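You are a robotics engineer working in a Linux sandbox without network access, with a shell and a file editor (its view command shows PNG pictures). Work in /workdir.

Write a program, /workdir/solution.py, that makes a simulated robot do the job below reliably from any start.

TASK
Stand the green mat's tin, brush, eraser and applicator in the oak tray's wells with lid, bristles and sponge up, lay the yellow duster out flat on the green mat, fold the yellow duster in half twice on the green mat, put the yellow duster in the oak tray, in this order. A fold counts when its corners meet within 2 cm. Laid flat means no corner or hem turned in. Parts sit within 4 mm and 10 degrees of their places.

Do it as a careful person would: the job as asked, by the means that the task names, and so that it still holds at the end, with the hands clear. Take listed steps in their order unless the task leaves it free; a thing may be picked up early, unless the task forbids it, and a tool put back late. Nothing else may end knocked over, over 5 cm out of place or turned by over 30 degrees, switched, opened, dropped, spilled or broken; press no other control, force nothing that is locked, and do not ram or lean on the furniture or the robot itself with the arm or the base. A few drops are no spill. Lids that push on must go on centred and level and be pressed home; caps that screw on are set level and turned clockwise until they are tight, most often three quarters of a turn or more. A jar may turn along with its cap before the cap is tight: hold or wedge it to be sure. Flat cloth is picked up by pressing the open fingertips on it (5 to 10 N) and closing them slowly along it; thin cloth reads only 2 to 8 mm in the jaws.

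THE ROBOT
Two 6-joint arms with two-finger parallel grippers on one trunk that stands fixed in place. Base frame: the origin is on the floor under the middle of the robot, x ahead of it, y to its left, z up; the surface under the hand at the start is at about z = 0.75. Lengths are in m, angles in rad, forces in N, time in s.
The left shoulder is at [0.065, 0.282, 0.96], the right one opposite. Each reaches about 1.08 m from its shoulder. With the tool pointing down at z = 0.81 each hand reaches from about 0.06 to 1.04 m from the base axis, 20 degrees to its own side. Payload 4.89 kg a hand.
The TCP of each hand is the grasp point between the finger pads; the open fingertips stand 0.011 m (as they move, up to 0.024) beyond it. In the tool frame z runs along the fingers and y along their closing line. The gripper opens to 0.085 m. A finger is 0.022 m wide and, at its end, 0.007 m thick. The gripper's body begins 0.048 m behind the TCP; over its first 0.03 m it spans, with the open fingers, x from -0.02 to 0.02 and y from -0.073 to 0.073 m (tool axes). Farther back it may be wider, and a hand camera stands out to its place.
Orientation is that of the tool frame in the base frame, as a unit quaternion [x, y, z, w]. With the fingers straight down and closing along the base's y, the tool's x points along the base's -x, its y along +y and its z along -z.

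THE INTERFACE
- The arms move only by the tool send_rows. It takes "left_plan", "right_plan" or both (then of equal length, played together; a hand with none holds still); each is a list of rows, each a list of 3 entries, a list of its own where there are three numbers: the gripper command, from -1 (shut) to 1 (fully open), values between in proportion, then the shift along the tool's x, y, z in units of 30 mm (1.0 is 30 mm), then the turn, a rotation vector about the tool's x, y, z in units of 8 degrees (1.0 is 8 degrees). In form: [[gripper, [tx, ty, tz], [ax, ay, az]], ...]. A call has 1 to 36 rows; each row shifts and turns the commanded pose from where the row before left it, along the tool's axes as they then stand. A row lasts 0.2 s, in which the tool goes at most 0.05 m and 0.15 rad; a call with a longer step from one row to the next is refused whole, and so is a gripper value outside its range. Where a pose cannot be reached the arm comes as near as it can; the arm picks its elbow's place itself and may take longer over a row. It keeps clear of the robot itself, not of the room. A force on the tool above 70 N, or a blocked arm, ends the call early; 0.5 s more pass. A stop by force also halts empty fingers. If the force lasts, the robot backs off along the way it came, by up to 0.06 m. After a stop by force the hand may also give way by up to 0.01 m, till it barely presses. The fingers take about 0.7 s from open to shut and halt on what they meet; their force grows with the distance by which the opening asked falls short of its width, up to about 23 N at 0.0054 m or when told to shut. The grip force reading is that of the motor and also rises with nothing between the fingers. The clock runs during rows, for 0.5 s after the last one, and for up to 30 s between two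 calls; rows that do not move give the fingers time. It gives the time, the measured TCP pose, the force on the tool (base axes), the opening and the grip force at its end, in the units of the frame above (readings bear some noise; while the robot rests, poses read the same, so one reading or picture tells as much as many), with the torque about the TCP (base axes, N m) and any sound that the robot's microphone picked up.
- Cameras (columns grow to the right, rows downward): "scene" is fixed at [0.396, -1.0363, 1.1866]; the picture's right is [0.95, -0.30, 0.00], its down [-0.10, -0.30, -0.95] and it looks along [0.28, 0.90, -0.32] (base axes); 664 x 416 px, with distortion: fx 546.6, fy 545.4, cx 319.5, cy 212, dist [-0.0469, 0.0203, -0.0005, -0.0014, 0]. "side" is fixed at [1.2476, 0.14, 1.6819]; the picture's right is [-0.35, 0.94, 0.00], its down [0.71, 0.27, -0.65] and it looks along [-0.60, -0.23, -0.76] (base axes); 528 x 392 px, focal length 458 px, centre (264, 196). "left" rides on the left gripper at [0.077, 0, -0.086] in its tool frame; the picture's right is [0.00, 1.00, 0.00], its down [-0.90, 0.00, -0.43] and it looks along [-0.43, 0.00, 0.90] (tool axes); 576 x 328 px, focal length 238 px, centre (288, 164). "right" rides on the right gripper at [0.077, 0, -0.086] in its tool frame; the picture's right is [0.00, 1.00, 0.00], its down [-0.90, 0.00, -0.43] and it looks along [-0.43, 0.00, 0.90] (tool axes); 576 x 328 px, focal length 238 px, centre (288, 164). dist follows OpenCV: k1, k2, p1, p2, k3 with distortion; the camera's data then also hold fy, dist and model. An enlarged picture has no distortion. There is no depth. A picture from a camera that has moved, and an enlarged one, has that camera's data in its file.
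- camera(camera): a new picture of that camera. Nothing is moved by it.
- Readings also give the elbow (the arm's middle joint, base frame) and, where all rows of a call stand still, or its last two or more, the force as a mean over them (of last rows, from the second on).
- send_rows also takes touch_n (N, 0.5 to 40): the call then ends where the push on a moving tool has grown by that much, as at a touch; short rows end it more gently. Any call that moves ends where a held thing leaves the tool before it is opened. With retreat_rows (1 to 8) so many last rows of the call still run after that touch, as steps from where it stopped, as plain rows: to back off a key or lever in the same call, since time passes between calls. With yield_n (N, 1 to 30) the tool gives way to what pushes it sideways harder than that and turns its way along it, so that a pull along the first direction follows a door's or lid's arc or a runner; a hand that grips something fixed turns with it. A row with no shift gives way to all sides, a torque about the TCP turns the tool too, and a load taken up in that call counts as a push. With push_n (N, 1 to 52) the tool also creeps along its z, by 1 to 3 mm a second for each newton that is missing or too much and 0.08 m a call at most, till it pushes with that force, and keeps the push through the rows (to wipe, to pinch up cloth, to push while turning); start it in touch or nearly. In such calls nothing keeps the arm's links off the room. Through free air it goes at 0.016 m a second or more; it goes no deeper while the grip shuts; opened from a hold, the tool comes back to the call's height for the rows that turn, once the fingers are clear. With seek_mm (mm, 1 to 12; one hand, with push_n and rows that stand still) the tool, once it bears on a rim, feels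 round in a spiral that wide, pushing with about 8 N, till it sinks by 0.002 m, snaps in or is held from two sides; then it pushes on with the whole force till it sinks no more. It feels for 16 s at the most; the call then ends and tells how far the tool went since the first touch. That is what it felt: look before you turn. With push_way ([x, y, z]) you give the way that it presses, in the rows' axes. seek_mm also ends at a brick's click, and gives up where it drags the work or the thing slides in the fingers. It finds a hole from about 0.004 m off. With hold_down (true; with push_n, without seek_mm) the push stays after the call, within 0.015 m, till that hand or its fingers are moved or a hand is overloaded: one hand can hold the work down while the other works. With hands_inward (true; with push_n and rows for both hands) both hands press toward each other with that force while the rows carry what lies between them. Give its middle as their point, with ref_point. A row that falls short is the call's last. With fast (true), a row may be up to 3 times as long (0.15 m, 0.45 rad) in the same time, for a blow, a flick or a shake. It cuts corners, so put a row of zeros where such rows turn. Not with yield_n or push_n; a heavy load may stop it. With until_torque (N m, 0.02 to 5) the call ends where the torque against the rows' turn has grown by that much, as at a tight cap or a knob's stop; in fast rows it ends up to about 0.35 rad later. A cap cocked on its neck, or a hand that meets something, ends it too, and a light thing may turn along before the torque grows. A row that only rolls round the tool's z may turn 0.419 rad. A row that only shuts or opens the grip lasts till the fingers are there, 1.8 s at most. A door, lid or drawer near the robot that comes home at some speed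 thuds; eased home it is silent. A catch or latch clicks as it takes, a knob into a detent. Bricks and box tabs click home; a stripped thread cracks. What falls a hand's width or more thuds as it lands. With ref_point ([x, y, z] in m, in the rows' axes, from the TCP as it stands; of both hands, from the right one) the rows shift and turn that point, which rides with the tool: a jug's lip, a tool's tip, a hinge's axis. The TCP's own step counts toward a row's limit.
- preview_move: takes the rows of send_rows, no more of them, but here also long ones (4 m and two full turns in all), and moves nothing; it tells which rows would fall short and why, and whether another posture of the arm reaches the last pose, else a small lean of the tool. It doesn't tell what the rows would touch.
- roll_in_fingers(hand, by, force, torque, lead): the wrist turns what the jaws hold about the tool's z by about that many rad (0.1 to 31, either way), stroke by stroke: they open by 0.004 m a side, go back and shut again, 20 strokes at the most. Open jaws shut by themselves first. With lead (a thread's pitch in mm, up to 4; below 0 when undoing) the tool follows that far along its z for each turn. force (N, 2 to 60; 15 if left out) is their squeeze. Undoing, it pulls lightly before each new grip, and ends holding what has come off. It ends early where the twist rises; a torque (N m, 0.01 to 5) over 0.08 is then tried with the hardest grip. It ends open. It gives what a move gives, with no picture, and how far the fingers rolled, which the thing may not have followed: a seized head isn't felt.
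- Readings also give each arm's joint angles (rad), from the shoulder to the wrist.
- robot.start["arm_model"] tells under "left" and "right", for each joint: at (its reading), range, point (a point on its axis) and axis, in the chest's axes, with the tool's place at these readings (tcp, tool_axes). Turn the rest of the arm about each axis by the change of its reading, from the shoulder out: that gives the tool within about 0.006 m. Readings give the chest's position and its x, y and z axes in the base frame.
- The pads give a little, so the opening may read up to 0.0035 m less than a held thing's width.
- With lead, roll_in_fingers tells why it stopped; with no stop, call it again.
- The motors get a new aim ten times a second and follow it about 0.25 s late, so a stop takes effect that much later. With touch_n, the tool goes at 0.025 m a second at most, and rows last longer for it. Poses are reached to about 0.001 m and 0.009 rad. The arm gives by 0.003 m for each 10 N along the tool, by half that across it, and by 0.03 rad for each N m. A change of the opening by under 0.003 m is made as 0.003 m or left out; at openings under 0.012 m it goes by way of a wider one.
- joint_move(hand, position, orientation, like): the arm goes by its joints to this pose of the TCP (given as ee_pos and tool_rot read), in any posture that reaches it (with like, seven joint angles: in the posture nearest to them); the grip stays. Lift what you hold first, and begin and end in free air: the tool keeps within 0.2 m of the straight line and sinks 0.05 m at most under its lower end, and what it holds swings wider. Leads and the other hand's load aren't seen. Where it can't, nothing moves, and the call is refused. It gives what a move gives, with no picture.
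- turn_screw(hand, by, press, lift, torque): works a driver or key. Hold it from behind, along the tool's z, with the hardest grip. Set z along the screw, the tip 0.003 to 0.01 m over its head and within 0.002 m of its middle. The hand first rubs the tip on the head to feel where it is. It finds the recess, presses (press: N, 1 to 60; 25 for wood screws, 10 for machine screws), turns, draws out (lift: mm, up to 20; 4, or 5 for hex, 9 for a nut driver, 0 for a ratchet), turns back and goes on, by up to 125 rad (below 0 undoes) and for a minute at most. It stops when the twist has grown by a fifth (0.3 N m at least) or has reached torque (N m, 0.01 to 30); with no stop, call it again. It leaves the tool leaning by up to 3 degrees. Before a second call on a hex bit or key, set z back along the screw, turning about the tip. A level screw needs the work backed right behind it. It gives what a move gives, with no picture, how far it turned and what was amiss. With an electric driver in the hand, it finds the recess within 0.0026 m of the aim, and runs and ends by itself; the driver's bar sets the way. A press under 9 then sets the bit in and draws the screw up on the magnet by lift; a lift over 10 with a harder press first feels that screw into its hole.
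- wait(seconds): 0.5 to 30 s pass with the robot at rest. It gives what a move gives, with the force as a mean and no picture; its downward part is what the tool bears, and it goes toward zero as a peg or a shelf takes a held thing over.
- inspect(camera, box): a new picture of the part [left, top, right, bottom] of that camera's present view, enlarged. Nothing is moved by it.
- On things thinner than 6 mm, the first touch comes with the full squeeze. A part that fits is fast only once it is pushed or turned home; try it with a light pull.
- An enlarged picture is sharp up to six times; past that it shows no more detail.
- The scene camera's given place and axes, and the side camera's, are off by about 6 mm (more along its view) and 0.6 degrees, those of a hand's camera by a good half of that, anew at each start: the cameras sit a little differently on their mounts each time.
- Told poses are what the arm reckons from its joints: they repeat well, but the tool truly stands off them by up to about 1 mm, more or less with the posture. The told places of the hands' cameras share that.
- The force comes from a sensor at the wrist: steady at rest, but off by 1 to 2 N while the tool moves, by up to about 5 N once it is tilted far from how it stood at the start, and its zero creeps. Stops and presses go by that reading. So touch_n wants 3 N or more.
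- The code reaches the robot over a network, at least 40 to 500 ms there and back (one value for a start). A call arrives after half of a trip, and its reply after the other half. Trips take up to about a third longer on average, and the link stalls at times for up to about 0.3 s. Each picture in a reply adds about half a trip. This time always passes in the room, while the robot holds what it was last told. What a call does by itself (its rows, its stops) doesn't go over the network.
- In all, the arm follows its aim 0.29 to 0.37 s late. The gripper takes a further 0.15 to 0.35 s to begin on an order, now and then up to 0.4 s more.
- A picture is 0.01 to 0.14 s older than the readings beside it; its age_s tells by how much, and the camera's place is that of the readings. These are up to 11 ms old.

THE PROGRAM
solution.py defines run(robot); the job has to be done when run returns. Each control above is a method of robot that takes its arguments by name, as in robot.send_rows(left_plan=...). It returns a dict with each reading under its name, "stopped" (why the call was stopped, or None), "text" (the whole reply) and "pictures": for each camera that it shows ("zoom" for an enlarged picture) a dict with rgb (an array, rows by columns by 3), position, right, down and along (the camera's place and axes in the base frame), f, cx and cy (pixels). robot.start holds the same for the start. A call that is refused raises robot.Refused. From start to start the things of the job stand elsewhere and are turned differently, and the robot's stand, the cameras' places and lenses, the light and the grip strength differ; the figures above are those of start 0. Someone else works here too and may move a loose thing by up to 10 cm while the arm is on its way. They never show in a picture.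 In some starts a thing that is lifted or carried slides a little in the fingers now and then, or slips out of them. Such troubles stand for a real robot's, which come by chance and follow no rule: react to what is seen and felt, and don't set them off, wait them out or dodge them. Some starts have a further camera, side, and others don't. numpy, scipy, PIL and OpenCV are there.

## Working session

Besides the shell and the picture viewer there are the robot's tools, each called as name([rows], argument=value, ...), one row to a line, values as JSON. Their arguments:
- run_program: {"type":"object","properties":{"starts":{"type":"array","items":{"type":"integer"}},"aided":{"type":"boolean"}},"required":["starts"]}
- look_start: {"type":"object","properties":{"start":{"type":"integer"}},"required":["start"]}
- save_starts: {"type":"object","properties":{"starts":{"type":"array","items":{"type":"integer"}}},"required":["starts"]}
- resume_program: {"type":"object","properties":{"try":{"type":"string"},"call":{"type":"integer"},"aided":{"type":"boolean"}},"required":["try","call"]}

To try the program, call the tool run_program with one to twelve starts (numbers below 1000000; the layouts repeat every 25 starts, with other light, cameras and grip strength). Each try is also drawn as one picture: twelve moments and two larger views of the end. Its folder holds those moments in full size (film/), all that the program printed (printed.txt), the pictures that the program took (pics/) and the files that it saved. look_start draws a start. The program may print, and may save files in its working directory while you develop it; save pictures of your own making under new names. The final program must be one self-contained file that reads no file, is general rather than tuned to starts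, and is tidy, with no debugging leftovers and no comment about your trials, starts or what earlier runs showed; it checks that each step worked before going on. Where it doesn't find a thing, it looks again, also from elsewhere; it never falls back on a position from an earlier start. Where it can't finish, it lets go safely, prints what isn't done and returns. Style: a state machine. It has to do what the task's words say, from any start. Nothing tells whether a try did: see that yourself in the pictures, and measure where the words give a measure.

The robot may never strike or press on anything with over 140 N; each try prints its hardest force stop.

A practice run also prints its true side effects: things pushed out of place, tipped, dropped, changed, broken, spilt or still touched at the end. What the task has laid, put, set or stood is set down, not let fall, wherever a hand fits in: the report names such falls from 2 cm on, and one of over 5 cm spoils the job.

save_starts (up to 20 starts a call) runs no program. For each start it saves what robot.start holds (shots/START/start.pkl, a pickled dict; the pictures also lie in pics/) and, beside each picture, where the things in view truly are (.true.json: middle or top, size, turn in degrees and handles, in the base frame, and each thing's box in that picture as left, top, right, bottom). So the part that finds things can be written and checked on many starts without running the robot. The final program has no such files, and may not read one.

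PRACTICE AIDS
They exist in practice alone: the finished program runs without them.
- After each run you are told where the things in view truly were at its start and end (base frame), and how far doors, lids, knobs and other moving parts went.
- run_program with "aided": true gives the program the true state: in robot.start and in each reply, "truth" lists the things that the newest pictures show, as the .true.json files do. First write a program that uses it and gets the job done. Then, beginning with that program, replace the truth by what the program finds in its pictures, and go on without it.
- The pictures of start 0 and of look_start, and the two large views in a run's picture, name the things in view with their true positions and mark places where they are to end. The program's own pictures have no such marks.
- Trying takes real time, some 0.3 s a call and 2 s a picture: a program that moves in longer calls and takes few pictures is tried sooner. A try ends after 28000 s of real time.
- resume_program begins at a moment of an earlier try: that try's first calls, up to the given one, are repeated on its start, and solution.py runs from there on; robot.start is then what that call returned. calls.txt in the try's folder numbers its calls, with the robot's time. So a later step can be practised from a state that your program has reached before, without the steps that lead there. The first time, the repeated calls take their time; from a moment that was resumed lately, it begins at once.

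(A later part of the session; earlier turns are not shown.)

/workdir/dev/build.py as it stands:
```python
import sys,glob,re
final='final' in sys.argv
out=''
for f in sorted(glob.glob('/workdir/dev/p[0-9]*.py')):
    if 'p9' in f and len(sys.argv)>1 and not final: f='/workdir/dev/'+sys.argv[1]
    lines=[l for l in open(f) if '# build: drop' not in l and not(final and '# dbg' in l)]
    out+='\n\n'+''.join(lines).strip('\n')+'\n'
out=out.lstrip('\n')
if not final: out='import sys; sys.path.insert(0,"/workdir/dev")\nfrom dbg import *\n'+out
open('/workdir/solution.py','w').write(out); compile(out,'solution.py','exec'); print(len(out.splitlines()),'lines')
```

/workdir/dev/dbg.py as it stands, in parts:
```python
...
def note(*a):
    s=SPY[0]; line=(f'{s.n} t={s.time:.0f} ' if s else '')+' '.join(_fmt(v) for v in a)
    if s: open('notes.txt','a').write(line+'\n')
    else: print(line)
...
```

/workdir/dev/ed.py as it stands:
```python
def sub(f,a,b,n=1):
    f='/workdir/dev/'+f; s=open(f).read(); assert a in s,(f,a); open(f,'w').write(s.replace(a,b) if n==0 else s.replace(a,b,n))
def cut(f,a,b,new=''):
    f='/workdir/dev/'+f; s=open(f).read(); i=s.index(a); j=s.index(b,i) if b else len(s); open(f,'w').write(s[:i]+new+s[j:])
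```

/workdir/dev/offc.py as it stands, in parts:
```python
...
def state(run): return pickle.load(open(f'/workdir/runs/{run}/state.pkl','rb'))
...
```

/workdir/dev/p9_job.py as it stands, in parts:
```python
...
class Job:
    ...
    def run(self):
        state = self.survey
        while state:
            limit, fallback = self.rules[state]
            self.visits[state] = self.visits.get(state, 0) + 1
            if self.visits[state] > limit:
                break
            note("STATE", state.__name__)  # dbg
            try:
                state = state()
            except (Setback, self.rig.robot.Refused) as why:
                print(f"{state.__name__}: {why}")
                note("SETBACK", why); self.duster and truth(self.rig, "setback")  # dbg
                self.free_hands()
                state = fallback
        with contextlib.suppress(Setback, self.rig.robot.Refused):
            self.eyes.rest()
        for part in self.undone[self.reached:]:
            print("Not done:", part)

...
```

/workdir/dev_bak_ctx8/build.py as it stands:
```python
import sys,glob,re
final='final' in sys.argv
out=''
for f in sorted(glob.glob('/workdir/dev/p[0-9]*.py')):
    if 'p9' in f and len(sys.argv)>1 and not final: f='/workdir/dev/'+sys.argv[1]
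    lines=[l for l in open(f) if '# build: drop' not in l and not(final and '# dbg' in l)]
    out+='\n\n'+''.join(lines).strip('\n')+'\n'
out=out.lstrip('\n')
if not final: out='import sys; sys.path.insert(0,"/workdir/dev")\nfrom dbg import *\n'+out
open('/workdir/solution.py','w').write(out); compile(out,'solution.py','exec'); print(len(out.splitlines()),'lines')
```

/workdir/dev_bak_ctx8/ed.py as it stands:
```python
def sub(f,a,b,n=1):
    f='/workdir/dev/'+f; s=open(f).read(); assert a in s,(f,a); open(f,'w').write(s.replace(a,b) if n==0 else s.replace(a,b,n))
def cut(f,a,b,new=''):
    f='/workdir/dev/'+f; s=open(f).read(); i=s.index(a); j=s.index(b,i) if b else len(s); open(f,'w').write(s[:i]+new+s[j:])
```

```bash
cd /workdir/dev; cat p2_vision.py p3_shapes.py
```

```text
from p1_motion import *  # build: drop


# ---------------------------------------------------------------- pictures

class Picture:
    """A hand camera's picture. `error` is the shift and turn by which the camera sits off its mount."""

    def __init__(self, data, error, balance=1.0, gap=OPEN):
        self.rgb = np.asarray(data["rgb"], np.float32)[..., :3] * np.float32(balance)
        self.f, self.middle = data["f"], np.array([data["cx"], data["cy"]])
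        self.told = np.array(data["position"]), np.column_stack([data[k] for k in ("right", "down", "along")])
        self.correct(error)
        self.free = np.zeros(self.rgb.shape[:2], np.uint8)
        self.free[1:-1, 1:-1] = 1
        tip, inner = fingertip(gap) + 0.005, gap / 2 - 0.005
        pad = [(x, y, z) for x in (-0.016, 0.016) for y in (inner, inner + 0.023) for z in (tip, tip - 0.045)]
        link = [(x, y, z) for x in (-0.02, 0.02) for y, z in ((inner + 0.036, tip - 0.033), (0.085, -0.045))]
        for side in (-1, 1):
            for part in (pad, link + pad[1::2]):
                local = (np.array(part) * [1, side, 1] - CAMERA_AT) @ CAMERA_AXES
                corners = np.int32(self.middle + self.f * local[:, :2] / local[:, 2:])
                cv2.fillConvexPoly(self.free, cv2.convexHull(corners), 0)

    def correct(self, error):
        position, axes = self.told
        self.position, self.axes = position + axes @ error[:3], axes @ turn(error[3:])

    def pixels(self, points):
        local = (np.asarray(points) - self.position) @ self.axes
        return self.middle + self.f * local[..., :2] / np.maximum(local[..., 2:], 1e-3)

    def rays(self, pixels):
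        flat = (np.asarray(pixels) - self.middle) / self.f
        return np.concatenate([flat, np.ones_like(flat[..., :1])], -1) @ self.axes.T

    def ground(self, pixels, z):
        rays = self.rays(pixels)
        return self.position + rays * ((z - self.position[2]) / rays[..., 2])[..., None]

    def sample(self, points):
        """Colours at a grid of points, and which of these are in view, past the fingers."""
        columns, rows = np.moveaxis(np.clip(self.pixels(points) - 0.5, -9, 9999).astype(np.float32), -1, 0)
        return (cv2.remap(self.rgb, columns, rows, cv2.INTER_LINEAR, borderMode=cv2.BORDER_REPLICATE),
                cv2.remap(self.free, columns, rows, cv2.INTER_NEAREST) > 0)


def white_balance(rgb):
    """Channel gains that make a room's commonest tint, that of its table, walls and floor, grey."""
    level = np.log(cv2.blur(rgb, (5, 5))[:200:3, ::3].reshape(-1, 3) + 4.0)
    tints, tint = level - level[:, 1:2], np.zeros(3)
    for window in (0.25, 0.15, 0.1, 0.1):
        tint = np.median(tints[np.abs(tints - tint).max(1) < window], 0)
    return np.exp(-tint)


def tints(rgb):
    """The log ratios of red and of blue to green, which the light changes little, and the green itself."""
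    red, green, blue = np.moveaxis(np.log(cv2.GaussianBlur(rgb, (0, 0), 0.8) + 4.0), -1, 0)
    return red - green, blue - green, np.exp(green)


def is_yellow(warm, cool):
    return (cool < -0.58) & (warm > -0.05) & (warm < 0.5) & (cool + warm < -0.4)


class Chart:
    """Pictures laid out from above on the level z, sorted by colour; rows run along x, columns along y."""

    def __init__(self, pictures, centre, half, z, cell):
        self.origin, self.cell, self.z = np.asarray(centre)[:2] - half, cell, z
        shape = np.round(2 * np.ones(2) * half / cell).astype(int) + 1
        self.xy = self.place(np.moveaxis(np.indices(shape), 0, -1))
        self.rgb, self.seen = np.zeros((*shape, 3), np.float32), np.zeros(shape, bool)
        for picture in pictures:
            rgb, seen = picture.sample(np.dstack([self.xy, np.full(shape, z)]))
            self.rgb[~self.seen] = rgb[~self.seen]
            self.seen |= seen
        seen, (warm, cool, light) = self.seen, tints(self.rgb)
        self.warm, self.cool, self.light = warm, cool, light
        self.green = seen & (warm < -0.11) & (cool < 0.0)
        self.red = seen & (warm > 0.55) & (cool > -0.35)
        self.yellow = seen & is_yellow(warm, cool)
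        self.wood = seen & (warm > 0.11) & (warm < 0.55) & (cool < -0.18) & ~self.yellow
        self.grey = seen & (warm > -0.11) & (warm < 0.16) & (np.abs(cool + 0.03) < 0.2)
        usual = np.median(light[self.green]) if self.green.sum() > 200 else 80.0
        dim = cv2.GaussianBlur(light, (0, 0), 0.002 / cell) < 1.15 * usual
        darkest = cv2.erode(np.where(self.grey, cv2.blur(light, (3, 3)), 255), self.disc(0.012))
        self.pale = self.grey & (light > min(1.6 * usual, 200))
        self.black = self.grey & (light < 1.3 * darkest) & (light < 1.4 * usual)
        self.bare = self.green | (self.grey & dim)

    @property
    def bristly(self):
        level = np.uint8(40 * np.log(self.rgb[..., 1] + 8))
        window = 2 * round(0.0045 / self.cell) + 1
        rough = cv2.GaussianBlur(25 * np.float32(cv2.absdiff(level, cv2.medianBlur(level, window))), (0, 0), window / 6)
        return self.seen & (cv2.medianBlur(np.uint8(np.clip(rough, 0, 255)), window) > 45) & ~self.green & ~self.red

    def place(self, index):
        return self.origin + self.cell * np.asarray(index, float)

    def value(self, layer, xy):
        index = np.moveaxis((np.asarray(xy) - self.origin) / self.cell, -1, 0)
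        flat = ndimage.map_coordinates(layer.astype(np.float32), index.reshape(2, -1), order=1)
        return flat.reshape(index.shape[1:])

    def disc(self, radius):
        size = 2 * max(1, round(radius / self.cell)) + 1
        return cv2.getStructuringElement(cv2.MORPH_ELLIPSE, (size, size))

    def blobs(self, mask, close=0.0, trim=0.0):
        """The mask's filled patches, with gaps closed and thin parts trimmed, the largest first."""
        mask = mask.astype(np.uint8)
        if close:
            mask = cv2.morphologyEx(mask, cv2.MORPH_CLOSE, self.disc(close))
        mask = ndimage.binary_fill_holes(mask).astype(np.uint8)
        if trim:
            mask = cv2.morphologyEx(mask, cv2.MORPH_OPEN, self.disc(trim))
        labels, count = ndimage.label(mask)
        order = np.argsort(-np.bincount(labels.ravel())[1:])[:12]
        return [Blob(self, labels == k + 1) for k in order] if count else []


class Blob:
    """A patch of a chart, with its outline and the smallest rectangle round it."""

    def __init__(self, chart, mask):
        self.chart, self.mask = chart, mask
        self.area = float(mask.sum()) * chart.cell ** 2
        self.centre = chart.xy[mask].mean(0)
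        contour = max(cv2.findContours(mask.astype(np.uint8), cv2.RETR_EXTERNAL, cv2.CHAIN_APPROX_NONE)[0], key=len)
        self.outline = chart.place(contour[:, 0, ::-1])
        box = chart.place(cv2.boxPoints(cv2.minAreaRect(contour))[:, ::-1])
        short, long = sorted([box[1] - box[0], box[2] - box[1]], key=np.linalg.norm)
        self.frame = Frame(box.mean(0), heading(long))
        self.length, self.width = (float(np.linalg.norm(side)) + chart.cell for side in (long, short))
        self.whole = bool(ndimage.binary_erosion(chart.seen, iterations=2)[mask].all())


class Frame:
    """A place and heading on the table."""

    def __init__(self, centre, angle):
        self.centre, self.angle = np.array(centre, float), float(angle)
        self.axes = np.array([along(angle), across(along(angle))])

    def out(self, local):
        return self.centre + np.asarray(local) @ self.axes

    def into(self, xy):
        return (np.asarray(xy) - self.centre) @ self.axes.T
from p2_vision import *  # build: drop


# ---------------------------------------------------------------- the mat, the tray and the kit

TABLE_Z, MAT_Z = 0.750, 0.759
FLOOR_Z, BLOCK_Z, WALL_Z = MAT_Z + 0.006, MAT_Z + 0.018, MAT_Z + 0.030
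BLOCK_END = -0.054          # in the tray's frame: the wells lie before this, the compartment behind
COMPARTMENT = np.array([0.046, 0.0])


def line_edge(start, end, z, margin=0.003):
    """Points on a level edge: x, y, z, then the direction to the left of its run."""
    start, end = np.array(start), np.array(end)
    way, length = unit(end - start), apart(start, end)
    return [[*(start + way * s), z, *across(way)]
            for s in np.linspace(margin, length - margin, max(5, round(length / 0.004)))]


class Shape:
    """A disc (size: diameter) or a rectangle (size: length, width) of one colour, at the level z."""

    def __init__(self, size, z, colour=None, contrast=None, blunt=0.003):
        self.size, self.z, self.colour, self.contrast = np.array(size), z, colour, contrast
        self.round = len(size) == 1
        if self.round:
            ways = [along(a) for a in np.linspace(0, 2 * math.pi, max(24, round(size[0] * 800)), endpoint=False)]
            self.edge = np.array([[*(way * size[0] / 2), z, *way] for way in ways])
        else:
            box = np.array([[-1, -1], [-1, 1], [1, 1], [1, -1]]) * self.size / 2
            self.edge = np.vstack([line_edge(box[k - 1], box[k], z, blunt) for k in range(4)])

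    def beyond(self, local):
        """How far points of the shape's own frame lie outside it."""
        if self.round:
            return np.linalg.norm(local, axis=-1) - self.size[0] / 2
        over = np.abs(local) - self.size / 2
        return np.linalg.norm(np.maximum(over, 0), axis=-1) + np.minimum(over.max(-1), 0)

    def matches(self, chart, ring, step=6, foot=(0.0, 0.0)):
        """Scores and frames, best first, where the shape covers its colour and has none round it.

        Seen from aside, a thing's foot seems shifted by `foot`; its sides then count neither way.
        """
        colour = np.where(chart.seen, 2.0 * getattr(chart, self.colour) - 1.0, 0.0).astype(np.float32)
        half = math.ceil((np.linalg.norm(self.size) / 2 + ring + np.linalg.norm(foot)) / chart.cell)
        offsets = (np.moveaxis(np.indices((2 * half + 1,) * 2), 0, -1) - half) * chart.cell
        angles, fits = np.radians([0] if self.round else np.arange(-90, 90, step)), []
        for angle in angles:
            levels = [self.beyond(Frame(np.multiply(foot, t), angle).into(offsets)) for t in (0, 0.3, 0.6, 1)]
            inside, outside = levels[0] < 0, np.abs(np.min(levels, 0) - ring / 2) < ring / 2
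            pattern = np.float32(inside / inside.sum() - outside / outside.sum()) / 2
            fits.append(cv2.filter2D(colour, -1, pattern, borderType=cv2.BORDER_CONSTANT))
        best = np.max(fits, 0)
        peaks = np.argwhere((best == ndimage.maximum_filter(best, half)) & (best > 0.3))
        return sorted(((float(best[i, j]), Frame(chart.place((i, j)), angles[np.argmax([f[i, j] for f in fits])]))
                       for i, j in peaks), key=lambda match: -match[0])


class Item:
    """A piece of the kit: how it looks from above, where its well is, and how it is held."""

    def __init__(self, shape, height, tips, well, clearance, stand=0.0):
        self.shape, self.height = shape, height
        self.stand = stand                  # how far its holder raises it
        self.tips = tips                    # how far above its foot the fingertips hold it
        self.well = Frame(well, math.pi / 2)
        self.hole = Shape(clearance, BLOCK_Z)


MAT = Shape((0.44, 0.70), MAT_Z, "green")
TRAY = Shape((0.292, 0.206), BLOCK_Z + 0.006, "wood", (1, 0, 0))
ITEMS = {
    "tin": Item(Shape((0.056,), MAT_Z + 0.026, "red", (1, -1, 0)), 0.029, 0.015, (-0.0980, 0.0640), (0.0575,)),
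    "brush": Item(Shape((0.100, 0.033), MAT_Z + 0.021, "bristly", blunt=0.011),
                  0.041, 0.0145, (-0.1208, -0.0381), (0.1014, 0.0340)),
    "eraser": Item(Shape((0.040, 0.016), MAT_Z + 0.043, "pale", (1, 0, 0)),
                   0.045, 0.028, (-0.0760, -0.0143), (0.0414, 0.0178)),
    "applicator": Item(Shape((0.025,), MAT_Z + 0.057, "black"),
                       0.063, 0.034, (-0.0760, -0.0731), (0.0144,), stand=0.004),
}


def tray_rims():
    """The tray's top edges, each point with the direction off the top face."""
    rims = [np.column_stack([item.well.out(item.hole.edge[:, :2]), item.hole.edge[:, 2],
                             -item.hole.edge[:, 3:] @ item.well.axes]) for item in ITEMS.values()]
    x, y = TRAY.size / 2
    for z, way in ((BLOCK_Z, [(BLOCK_END - 0.008, -y), (-x, -y), (-x, y), (BLOCK_END - 0.008, y)]),
                   (WALL_Z, [(BLOCK_END, y), (x, y), (x, -y), (BLOCK_END, -y)])):
        rims += [line_edge(start, end, z) for start, end in zip(way, way[1:])]
    return np.vstack(rims)


RIMS = tray_rims()


def match_rims(picture, tray, reach):
    """Slides and turns the tray's frame to where its rims best match a picture; gives score and frame."""
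    shifts = np.moveaxis(np.indices((25, 25)), 0, -1).reshape(-1, 2) * reach / 12 - reach
    turns = np.linspace(-1, 1, 9) * reach * 3
    pivot = tray.out((-0.1, 0.0))
    score = np.zeros((len(turns), len(shifts)))
    for z in (BLOCK_Z, WALL_Z):
        rims = RIMS[RIMS[:, 2] == z]
        chart = Chart([picture], tray.centre, 0.2, z, 0.0007)
        shade = cv2.GaussianBlur(np.log(chart.rgb[..., 0] + 8), (0, 0), 0.6 + reach * 70)
        slopes = [slope * ndimage.binary_erosion(chart.seen, iterations=3) for slope in np.gradient(shade)]
        for k, extra in enumerate(turns):
            frame = Frame(pivot + along(tray.angle + extra) * 0.1, tray.angle + extra)
            xy, off = frame.out(rims[:, :2]) + shifts[:, None], rims[:, 3:] @ frame.axes
            drop = -sum(chart.value(slopes[i], xy) * off[:, i] for i in range(2))
            score[k] += np.clip(drop, -0.05, 0.05).sum(1)
    k, j = np.unravel_index(score.argmax(), score.shape)
    angle = tray.angle + turns[k]
    return score[k, j], Frame(pivot + along(angle) * 0.1 + shifts[j], angle)


def trace(picture, edge, frame, reach, contrast):
    """The points of an edge that a picture shows within `reach` of their places, and their pixels.

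    `contrast` weighs the colours that fall across the edge; without it, any change counts.
    """
    steps = np.arange(-reach - 0.0008, reach + 0.00081, 0.0001)
    xy, off = frame.out(edge[:, :2]), edge[:, 3:] @ frame.axes
    colour, seen = 20.0, True
    for aside in (-0.0012, -0.0006, 0.0, 0.0006, 0.0012):
        line = (xy + aside * off[:, ::-1] * [-1, 1])[:, None] + steps[:, None] * off[:, None]
        rgb, clear = picture.sample(np.dstack([line, edge[:, 2:3] + 0 * steps]))
        colour, seen = colour + rgb, seen & clear.all(1)
    slope = ndimage.gaussian_filter1d(colour / colour.max(1)[:, None, :1], 3.0, axis=1, order=1)[:, 8:-8]
    drop = -slope @ contrast if contrast else np.linalg.norm(slope, axis=-1)
    peak = drop.argmax(1)
    good = seen & (drop.max(1) > 0.008) & (peak > 0) & (peak < drop.shape[1] - 1)
    found = np.column_stack([xy + steps[peak + 8, None] * off, edge[:, 2]])
    return edge[good], picture.pixels(found[good])


def fit_edges(pictures, frames, edge, contrast, extra, scale):
    """Fits a frame to an edge that pictures show near `frames`; gives it, `extra` and the share that agrees.

    `extra` is fitted along, and expected to be of the size `scale`: one value is the height by
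    which the edge stands higher than given, six are the camera's error.
    """
    def misses(values):
        frame, found = Frame(values[:2], values[2]), []
        for picture, (points, pixels) in zip(pictures, traces):
            if len(extra) == 6:
                picture.correct(values[3:])
            seen = picture.ground(pixels, points[:, 2] + (values[3] if len(extra) == 1 else 0.0))
            found.append(((frame.into(seen[:, :2]) - points[:, :2]) * points[:, 3:]).sum(1))
        return np.concatenate([*found, values[3:] / scale * 0.0002, [(values[2] - first[2]) * 1e-4]])

    values = first = np.array([*frames[0].centre, frames[0].angle, *extra])
    for reach in (0.004, 0.003, 0.002, 0.001):
        raised = edge + np.array([0, 0, values[3] if len(extra) == 1 else 0.0, 0, 0])
        traces = [trace(picture, raised, frame, reach, contrast) for picture, frame in zip(pictures, frames)]
        traces = [(points - (raised - edge)[0], pixels) for points, pixels in traces]
        if sum(len(points) for points, _ in traces) < 12:
            return frames[0], extra, 0.0
        values = optimize.least_squares(misses, values, loss="cauchy", f_scale=reach / 4, x_scale=0.001).x
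        frames = [Frame(values[:2], values[2])] * len(pictures)
    agreeing = (np.abs(misses(values)[:-len(extra) - 1]) < 0.0006).sum()
    return frames[0], values[3:], agreeing / (len(edge) * len(pictures))


def fit_tray(pictures, tray, reach, error=()):
    frames = [match_rims(picture, tray, reach)[1] for picture in pictures]
    return fit_edges(pictures, frames, RIMS, TRAY.contrast, error, np.repeat([0.004, 0.008], len(error) // 2))


def spot_tray(pictures):
    """The tray's rough frame in wide pictures, with x from the wells to the compartment, or None."""
    found = TRAY.matches(Chart(pictures, (0.8, 0.0), np.array([0.44, 0.72]), TRAY.z, 0.004), 0.02, 3)
    if not found or found[0][0] < 0.55:
        return None
    ends = [Frame(found[0][1].centre, found[0][1].angle + half_turn) for half_turn in (0.0, math.pi)]
    return max((match_rims(picture, end, 0.02) for picture in pictures for end in ends), key=lambda m: m[0])[1]


def spot_mat(pictures):
    """The mat's frame in wide pictures, with x along its short side and away from the robot, or None."""
    chart = Chart(pictures, (0.8, -0.15), np.array([0.44, 0.72]), MAT.z, 0.002)
    for blob in chart.blobs(chart.green, trim=0.004)[:1]:
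        if apart((blob.width, blob.length), MAT.size) < 0.04:
            return Frame(blob.frame.centre, wrap(blob.frame.angle + math.pi / 2, math.pi))
    return None
```

```bash
cd /workdir/dev; cat > /tmp/ed1.py <<'E'
from ed import *
sub('p9_job.py','''            note("STATE", state.__name__)  # dbg
''','''            note("STATE", state.__name__)  # dbg
            if self.rig.robot.time > 950: break  # dbg
''')
E
PYTHONPATH=. python3 /tmp/ed1.py; python3 build.py
```

```text
1721 lines
```

run_program(starts=[0,4,6,20,7,12,19,23], aided=true)

```text
start 0: the program ran to its end; ended at 929 s after 547 calls; force stops 1, the hardest at 70 N; side effects: polishing cloth on the floor; picture: runs/071_start0/film.png
truly, at the start (base frame, m): red dubbin tin middle [0.521, 0.118, 0.773], turned 77.0 degrees; goat-hair buffing brush middle [0.54, 0.037, 0.779], turned -4.0 degrees; sponge-tipped applicator middle [0.542, -0.092, 0.794], turned -90.0 degrees; suede eraser middle [0.527, -0.018, 0.781], turned 10.0 degrees; yellow duster middle [0.605, 0.263, 0.768], its own corners [[0.503, 0.282, 0.759], [0.525, 0.203, 0.759], [0.692, 0.275, 0.751], [0.612, 0.379, 0.751]], 28% lying open; green mat top [0.7, -0.31, 0.759], turned 180.0 degrees; oak tray top [0.808, 0.025, 0.765], turned 180.0 degrees; green mat middle [0.7, -0.19, 0.754], turned -90.0 degrees; steel applicator holder middle [0.542, -0.092, 0.766], turned -90.0 degrees; canvas white lid middle [0.8, 0.31, 0.764], turned -105.0 degrees; canvas white tin middle [0.8, 0.31, 0.758], turned -105.0 degrees; oak valet tray middle [0.762, 0.025, 0.774], turned -90.0 degrees; black polish lid middle [0.81, 0.21, 0.764], turned -80.0 degrees; black polish dauber middle [0.812, 0.43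, 0.764], turned 10.0 degrees; black polish tin middle [0.81, 0.21, 0.758], turned -80.0 degrees; white-bristled dauber middle [0.813, 0.49, 0.764], turned 5.0 degrees
truly, at the end (base frame, m): red dubbin tin middle [0.665, 0.089, 0.779], turned 99.0 degrees; goat-hair buffing brush middle [0.642, -0.012, 0.785], turned -90.0 degrees; sponge-tipped applicator middle [0.686, -0.048, 0.796], turned -50.0 degrees; suede eraser middle [0.687, 0.012, 0.787], turned -90.0 degrees; yellow duster middle [0.327, 0.261, 0.008], its own corners [[0.347, 0.334, 0.001], [0.468, 0.316, 0.0], [0.262, 0.404, 0.001], [0.18, 0.173, 0.008]], 50% lying open; green mat top [0.7, -0.31, 0.759], turned 180.0 degrees; oak tray top [0.808, 0.025, 0.765], turned 180.0 degrees
stow: it has been moved
smooth: a hand was stopped: stopped in row 2 (right hand): the force on the tool passed its limit at 70 N (the readings are from after the stop); the commanded pose is now the measured one
fold: the strip's end did not come to lie straight
spread: the duster is not in the fingers
spread: the duster was not found
spread: the duster was not found
spread: the duster was not found
spread: the duster was not found
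spread: the duster was not found
spread: the duster was not found
spread: the duster was not found
Not done: the duster is not laid flat
Not done: the duster is not folded twice
Not done: the duster is not in the tray

start 4: the program ran to its end; ended at 966 s after 494 calls; force stops 0; side effects: none; picture: runs/071_start4/film.png
truly, at the start (base frame, m): red dubbin tin middle [0.698, 0.041, 0.773], turned -107.0 degrees; goat-hair buffing brush middle [0.69, -0.063, 0.779], turned -4.0 degrees; sponge-tipped applicator middle [0.692, -0.192, 0.794], turned -90.0 degrees; suede eraser middle [0.657, -0.116, 0.781], turned -102.0 degrees; yellow duster middle [0.744, 0.194, 0.766], its own corners [[0.623, 0.215, 0.757], [0.657, 0.143, 0.761], [0.831, 0.201, 0.751], [0.744, 0.295, 0.751]], 29% lying open; green mat top [0.85, -0.41, 0.759], turned 180.0 degrees; oak tray top [0.958, -0.075, 0.765], turned 180.0 degrees; steel applicator holder middle [0.692, -0.192, 0.766], turned -90.0 degrees; green mat middle [0.85, -0.29, 0.754], turned -90.0 degrees
truly, at the end (base frame, m): red dubbin tin middle [0.813, -0.012, 0.779], turned -82.0 degrees; goat-hair buffing brush middle [0.792, -0.113, 0.785], turned 90.0 degrees; sponge-tipped applicator middle [0.836, -0.149, 0.796], turned -111.0 degrees; suede eraser middle [0.836, -0.089, 0.787], turned -90.0 degrees; yellow duster middle [0.795, -0.397, 0.766], its own corners [[0.646, -0.264, 0.763], [0.917, -0.341, 0.77], [0.809, -0.606, 0.76], [0.88, -0.344, 0.761]], 49% lying open; green mat top [0.85, -0.41, 0.759], turned -180.0 degrees; oak tray top [0.958, -0.075, 0.765], turned -180.0 degrees
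lay_out: the duster is not in the fingers
spread: the duster is not in the fingers
spread: the duster's lowest corner was missed
Not done: the duster is not laid flat
Not done: the duster is not folded twice
Not done: the duster is not in the tray

start 6: the program ran to its end; ended at 749 s after 332 calls; force stops 0; side effects: none; picture: runs/071_start6/film.png
truly, at the start (base frame, m): red dubbin tin middle [0.549, 0.095, 0.773], turned -114.0 degrees; goat-hair buffing brush middle [0.613, -0.021, 0.779], turned 79.0 degrees; sponge-tipped applicator middle [0.592, -0.142, 0.794], turned -90.0 degrees; suede eraser middle [0.598, -0.094, 0.781], turned 3.0 degrees; yellow duster middle [0.633, 0.281, 0.765], its own corners [[0.531, 0.286, 0.751], [0.553, 0.21, 0.761], [0.731, 0.298, 0.751], [0.617, 0.38, 0.751]], 30% lying open; green mat top [0.75, -0.36, 0.759], turned 180.0 degrees; oak tray top [0.858, -0.025, 0.765], turned 180.0 degrees; steel applicator holder middle [0.592, -0.142, 0.766], turned -90.0 degrees; green mat middle [0.75, -0.24, 0.754], turned -90.0 degrees; canvas white lid middle [0.85, 0.26, 0.764], turned -105.0 degrees; black polish lid middle [0.86, 0.16, 0.764], turned -80.0 degrees; canvas white tin middle [0.85, 0.26, 0.758], turned -105.0 degrees; black polish tin middle [0.86, 0.16, 0.758], turned -80.0 degrees; oak valet tray middle [0.812, -0.025, 0.774], turned -90.0 degrees; black polish dauber middle [0.862, 0.38, 0.764], turned 10.0 degrees
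truly, at the end (base frame, m): red dubbin tin middle [0.714, 0.038, 0.779], turned -93.0 degrees; goat-hair buffing brush middle [0.69, -0.063, 0.785], turned 90.0 degrees; sponge-tipped applicator middle [0.736, -0.098, 0.796], turned -50.0 degrees; suede eraser middle [0.736, -0.04, 0.787], turned -90.0 degrees; yellow duster middle [0.866, -0.021, 0.769], its own corners [[0.922, -0.108, 0.766], [0.944, -0.069, 0.77], [0.948, -0.066, 0.772], [0.949, -0.084, 0.766]], 28% lying open; green mat top [0.75, -0.36, 0.759], turned -180.0 degrees; oak tray top [0.858, -0.025, 0.765], turned -180.0 degrees; steel applicator holder middle [0.592, -0.142, 0.766], turned -90.0 degrees

start 20: the program ran to its end; ended at 974 s after 441 calls; force stops 0; side effects: none; picture: runs/071_start20/film.png
truly, at the start (base frame, m): red dubbin tin middle [0.654, 0.109, 0.773], turned -142.0 degrees; goat-hair buffing brush middle [0.611, -0.043, 0.779], turned -93.0 degrees; sponge-tipped applicator middle [0.642, -0.142, 0.794], turned -90.0 degrees; suede eraser middle [0.589, -0.167, 0.781], turned -71.0 degrees; yellow duster middle [0.697, 0.272, 0.767], its own corners [[0.594, 0.292, 0.767], [0.609, 0.218, 0.76], [0.791, 0.275, 0.751], [0.755, 0.376, 0.759]], 28% lying open; green mat top [0.8, -0.36, 0.759], turned 180.0 degrees; oak tray top [0.908, -0.025, 0.765], turned 180.0 degrees; green mat middle [0.8, -0.24, 0.754], turned -90.0 degrees; steel applicator holder middle [0.642, -0.142, 0.766], turned -90.0 degrees; canvas white lid middle [0.9, 0.26, 0.764], turned -105.0 degrees; canvas white tin middle [0.9, 0.26, 0.758], turned -105.0 degrees; oak valet tray middle [0.862, -0.025, 0.774], turned -90.0 degrees; black polish dauber middle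 [0.912, 0.38, 0.764], turned 10.0 degrees; black polish lid middle [0.91, 0.16, 0.764], turned -80.0 degrees; black polish tin middle [0.91, 0.16, 0.758], turned -80.0 degrees; white-bristled dauber middle [0.913, 0.44, 0.764], turned 5.0 degrees
truly, at the end (base frame, m): red dubbin tin middle [0.764, 0.038, 0.779], turned -108.0 degrees; goat-hair buffing brush middle [0.741, -0.062, 0.785], turned -90.0 degrees; sponge-tipped applicator middle [0.786, -0.098, 0.796], turned -110.0 degrees; suede eraser middle [0.786, -0.039, 0.787], turned -90.0 degrees; yellow duster middle [0.789, -0.363, 0.761], its own corners [[0.716, -0.546, 0.773], [0.617, -0.268, 0.773], [0.876, -0.176, 0.76], [0.971, -0.448, 0.76]], 97% lying open; green mat top [0.8, -0.36, 0.759], turned 180.0 degrees; oak tray top [0.908, -0.025, 0.765], turned 180.0 degrees
Not done: the duster is not laid flat
Not done: the duster is not folded twice
Not done: the duster is not in the tray

start 7: the program ran to its end; ended at 813 s after 385 calls; force stops 0; side effects: none; picture: runs/071_start7/film.png
truly, at the start (base frame, m): red dubbin tin middle [0.556, 0.215, 0.773], turned 130.0 degrees; goat-hair buffing brush middle [0.59, 0.137, 0.779], turned -4.0 degrees; sponge-tipped applicator middle [0.592, 0.008, 0.794], turned -90.0 degrees; suede eraser middle [0.533, 0.027, 0.781], turned -106.0 degrees; yellow duster middle [0.648, 0.433, 0.767], its own corners [[0.562, 0.451, 0.751], [0.57, 0.38, 0.765], [0.734, 0.445, 0.751], [0.641, 0.527, 0.751]], 26% lying open; green mat top [0.75, -0.21, 0.759], turned 180.0 degrees; oak tray top [0.858, 0.125, 0.765], turned 180.0 degrees; steel applicator holder middle [0.592, 0.008, 0.766], turned -90.0 degrees; green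 mat middle [0.75, -0.09, 0.754], turned -90.0 degrees; canvas white lid middle [0.85, 0.41, 0.764], turned -105.0 degrees; canvas white tin middle [0.85, 0.41, 0.758], turned -105.0 degrees; black polish lid middle [0.86, 0.31, 0.764], turned -80.0 degrees; black polish dauber middle [0.862, 0.53, 0.764], turned 10.0 degrees; black polish tin middle [0.86, 0.31, 0.758], turned -80.0 degrees
truly, at the end (base frame, m): red dubbin tin middle [0.714, 0.187, 0.779], turned 149.0 degrees; goat-hair buffing brush middle [0.692, 0.086, 0.785], turned -90.0 degrees; sponge-tipped applicator middle [0.736, 0.05, 0.796], turned -51.0 degrees; suede eraser middle [0.736, 0.11, 0.787], turned -89.0 degrees; yellow duster middle [0.854, 0.12, 0.769], its own corners [[0.899, 0.035, 0.766], [0.905, 0.032, 0.77], [0.922, 0.063, 0.771], [0.907, 0.038, 0.766]], 27% lying open; green mat top [0.75, -0.21, 0.759], turned 180.0 degrees; oak tray top [0.858, 0.124, 0.765], turned -180.0 degrees; beige rag middle [0.692, -0.569, 0.767], its own corners [[0.703, -0.575, 0.753], [0.775, -0.616, 0.753], [0.624, -0.672, 0.757], [0.62, -0.529, 0.753]], 38% lying open
truly, parts that move: brown carton back bottom flap turns from 90 (shut) to 0 (open) degrees: 0 at the start, 0 to 0 on the way, 0 at the end; brown carton right bottom flap turns from 90 (shut) to 0 (open) degrees: -0 at the start, -0 to -0 on the way, -0 at the end; brown carton front bottom flap turns from 90 (shut) to 0 (open) degrees: 0 at the start, 0 to 0 on the way, 0 at the end; brown carton left bottom flap turns from 90 (shut) to 0 (open) degrees: 0 at the start, 0 to 0 on the way, 0 at the end; brown carton right wall turns from 90 (shut) to 0 (open) degrees: 2 at the start, 2 to 2 on the way, 2 at the end; brown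 carton back wall turns from 90 (shut) to 0 (open) degrees: 178 at the start, 178 to 178 on the way, 178 at the end
stow: it had to be stood level on the mat first

start 12: the program ran to its end; ended at 877 s after 433 calls; force stops 0; side effects: none; picture: runs/071_start12/film.png
truly, at the start (base frame, m): red dubbin tin middle [0.595, 0.165, 0.773], turned 38.0 degrees; goat-hair buffing brush middle [0.64, 0.087, 0.779], turned -4.0 degrees; sponge-tipped applicator middle [0.642, -0.042, 0.794], turned -90.0 degrees; suede eraser middle [0.606, 0.03, 0.781], turned -43.0 degrees; yellow duster middle [0.71, 0.305, 0.766], its own corners [[0.605, 0.318, 0.767], [0.624, 0.246, 0.758], [0.807, 0.33, 0.751], [0.699, 0.389, 0.751]], 29% lying open; green mat top [0.8, -0.26, 0.759], turned 180.0 degrees; oak tray top [0.908, 0.075, 0.765], turned 180.0 degrees; steel applicator holder middle [0.642, -0.042, 0.766], turned -90.0 degrees; green mat middle [0.8, -0.14, 0.754], turned -90.0 degrees; canvas white lid middle [0.9, 0.36, 0.764], turned -105.0 degrees; canvas white tin middle [0.9, 0.36, 0.758], turned -105.0 degrees; black polish dauber middle [0.912, 0.48, 0.764], turned 10.0 degrees; black polish lid middle [0.91, 0.26, 0.764], turned -80.0 degrees; oak valet tray middle [0.862, 0.075, 0.774], turned -90.0 degrees; black polish tin middle [0.91, 0.26, 0.758], turned -80.0 degrees; white-bristled dauber middle [0.913, 0.54, 0.764], turned 5.0 degrees
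truly, at the end (base frame, m): red dubbin tin middle [0.764, 0.139, 0.779], turned 44.0 degrees; goat-hair buffing brush middle [0.74, 0.037, 0.785], turned -90.0 degrees; sponge-tipped applicator middle [0.787, 0.001, 0.796], turned -50.0 degrees; suede eraser middle [0.787, 0.061, 0.787], turned -90.0 degrees; yellow duster middle [0.923, 0.08, 0.769], its own corners [[0.995, 0.015, 0.777], [0.985, 0.045, 0.77], [1.002, 0.015, 0.765], [1.0, 0.018, 0.773]], 25% lying open; green mat top [0.8, -0.26, 0.759], turned -180.0 degrees; oak tray top [0.908, 0.075, 0.765], turned -180.0 degrees
truly, parts that move: brown carton back bottom flap turns from 90 (shut) to 0 (open) degrees: 0 at the start, 0 to 0 on the way, 0 at the end; brown carton right wall turns from 90 (shut) to 0 (open) degrees: 2 at the start, 2 to 2 on the way, 2 at the end; brown carton back wall turns from 90 (shut) to 0 (open) degrees: 178 at the start, 178 to 178 on the way, 178 at the end
lay_out: the duster is not in the fingers
lay_out: the duster is not in the fingers

start 19: the program ran to its end; ended at 695 s after 330 calls; force stops 0; side effects: none; picture: runs/071_start19/film.png
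truly, at the start (base frame, m): red dubbin tin middle [0.683, 0.107, 0.773], turned -95.0 degrees; goat-hair buffing brush middle [0.681, 0.037, 0.779], turned 11.0 degrees; sponge-tipped applicator middle [0.692, -0.042, 0.794], turned -90.0 degrees; suede eraser middle [0.621, 0.142, 0.772], turned 91.0 degrees; yellow duster middle [0.752, 0.378, 0.764], its own corners [[0.653, 0.383, 0.751], [0.654, 0.315, 0.758], [0.837, 0.398, 0.751], [0.808, 0.509, 0.751]], 37% lying open; green mat top [0.85, -0.26, 0.759], turned 180.0 degrees; oak tray top [0.958, 0.075, 0.765], turned 180.0 degrees; steel applicator holder middle [0.692, -0.042, 0.766], turned -90.0 degrees; canvas white lid middle [0.95, 0.36, 0.764], turned -105.0 degrees; black polish lid middle [0.96, 0.26, 0.764], turned -80.0 degrees; canvas white tin middle [0.95, 0.36, 0.758], turned -105.0 degrees; black polish tin middle [0.96, 0.26, 0.758], turned -80.0 degrees; oak valet tray middle [0.912, 0.075, 0.774], turned -90.0 degrees; black polish dauber middle [0.962, 0.48, 0.764], turned 10.0 degrees; white-bristled dauber middle [0.963, 0.54, 0.764], turned 5.0 degrees
truly, at the end (base frame, m): red dubbin tin middle [0.815, 0.139, 0.779], turned -71.0 degrees; goat-hair buffing brush middle [0.791, 0.037, 0.785], turned -90.0 degrees; sponge-tipped applicator middle [0.836, 0.002, 0.796], turned -50.0 degrees; suede eraser middle [0.836, 0.061, 0.787], turned 90.0 degrees; yellow duster middle [0.975, 0.08, 0.768], its own corners [[1.049, 0.018, 0.767], [1.052, 0.019, 0.776], [1.052, 0.04, 0.779], [1.052, 0.018, 0.765]], 26% lying open; green mat top [0.85, -0.26, 0.759], turned 180.0 degrees; oak tray top [0.958, 0.075, 0.765], turned 180.0 degrees
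truly, parts that move: brown carton right bottom flap turns from 90 (shut) to 0 (open) degrees: -0 at the start, -0 to -0 on the way, -0 at the end; brown carton back bottom flap turns from 90 (shut) to 0 (open) degrees: 0 at the start, 0 to 0 on the way, 0 at the end; brown carton right wall turns from 90 (shut) to 0 (open) degrees: 2 at the start, 2 to 2 on the way, 2 at the end; brown carton back wall turns from 90 (shut) to 0 (open) degrees: 178 at the start, 178 to 178 on the way, 178 at the end
stow: it had to be stood level on the mat first

start 23: the program ran to its end; ended at 990 s after 480 calls; force stops 1, the hardest at 70 N; side effects: none; picture: runs/071_start23/film.png
truly, at the start (base frame, m): red dubbin tin middle [0.592, 0.015, 0.773], turned -90.0 degrees; goat-hair buffing brush middle [0.598, -0.08, 0.779], turned -70.0 degrees; sponge-tipped applicator middle [0.592, -0.192, 0.794], turned -90.0 degrees; suede eraser middle [0.531, -0.118, 0.781], turned -61.0 degrees; yellow duster middle [0.622, 0.151, 0.767], its own corners [[0.537, 0.183, 0.751], [0.53, 0.105, 0.759], [0.717, 0.154, 0.751], [0.619, 0.238, 0.751]], 26% lying open; green mat top [0.75, -0.41, 0.759], turned -180.0 degrees; oak tray top [0.858, -0.075, 0.765], turned -180.0 degrees; steel applicator holder middle [0.592, -0.192, 0.766], turned -90.0 degrees; green mat middle [0.75, -0.29, 0.754], turned -90.0 degrees; canvas white lid middle [0.85, 0.21, 0.764], turned -105.0 degrees; canvas white tin middle [0.85, 0.21, 0.758], turned -105.0 degrees; black polish lid middle [0.86, 0.11, 0.764], turned -80.0 degrees; black polish dauber middle [0.862, 0.33, 0.764], turned 10.0 degrees; black polish tin middle [0.86, 0.11, 0.758], turned -80.0 degrees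; white-bristled dauber middle [0.863, 0.39, 0.764], turned 5.0 degrees; oak valet tray middle [0.812, -0.075, 0.774], turned -90.0 degrees
truly, at the end (base frame, m): red dubbin tin middle [0.713, -0.011, 0.779], turned -54.0 degrees; goat-hair buffing brush middle [0.692, -0.113, 0.785], turned -90.0 degrees; sponge-tipped applicator middle [0.736, -0.148, 0.796], turned -50.0 degrees; suede eraser middle [0.736, -0.089, 0.787], turned -90.0 degrees; yellow duster middle [0.71, -0.393, 0.76], its own corners [[0.863, -0.529, 0.76], [0.847, -0.234, 0.76], [0.556, -0.264, 0.771], [0.588, -0.548, 0.774]], 96% lying open; green mat top [0.75, -0.41, 0.759], turned -180.0 degrees; oak tray top [0.858, -0.075, 0.765], turned -180.0 degrees; steel applicator holder middle [0.592, -0.192, 0.766], turned -90.0 degrees
truly, parts that move: brown carton back bottom flap turns from 90 (shut) to 0 (open) degrees: 0 at the start, 0 to 0 on the way, 0 at the end; brown carton right bottom flap turns from 90 (shut) to 0 (open) degrees: -0 at the start, -0 to -0 on the way, -0 at the end; brown carton front bottom flap turns from 90 (shut) to 0 (open) degrees: 0 at the start, 0 to 0 on the way, 0 at the end; brown carton left bottom flap turns from 90 (shut) to 0 (open) degrees: 0 at the start, 0 to 0 on the way, 0 at the end
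stow: it had to be stood level on the mat first
fold: the strip's end did not come to lie straight
Not done: the duster is not folded twice
Not done: the duster is not in the tray
```

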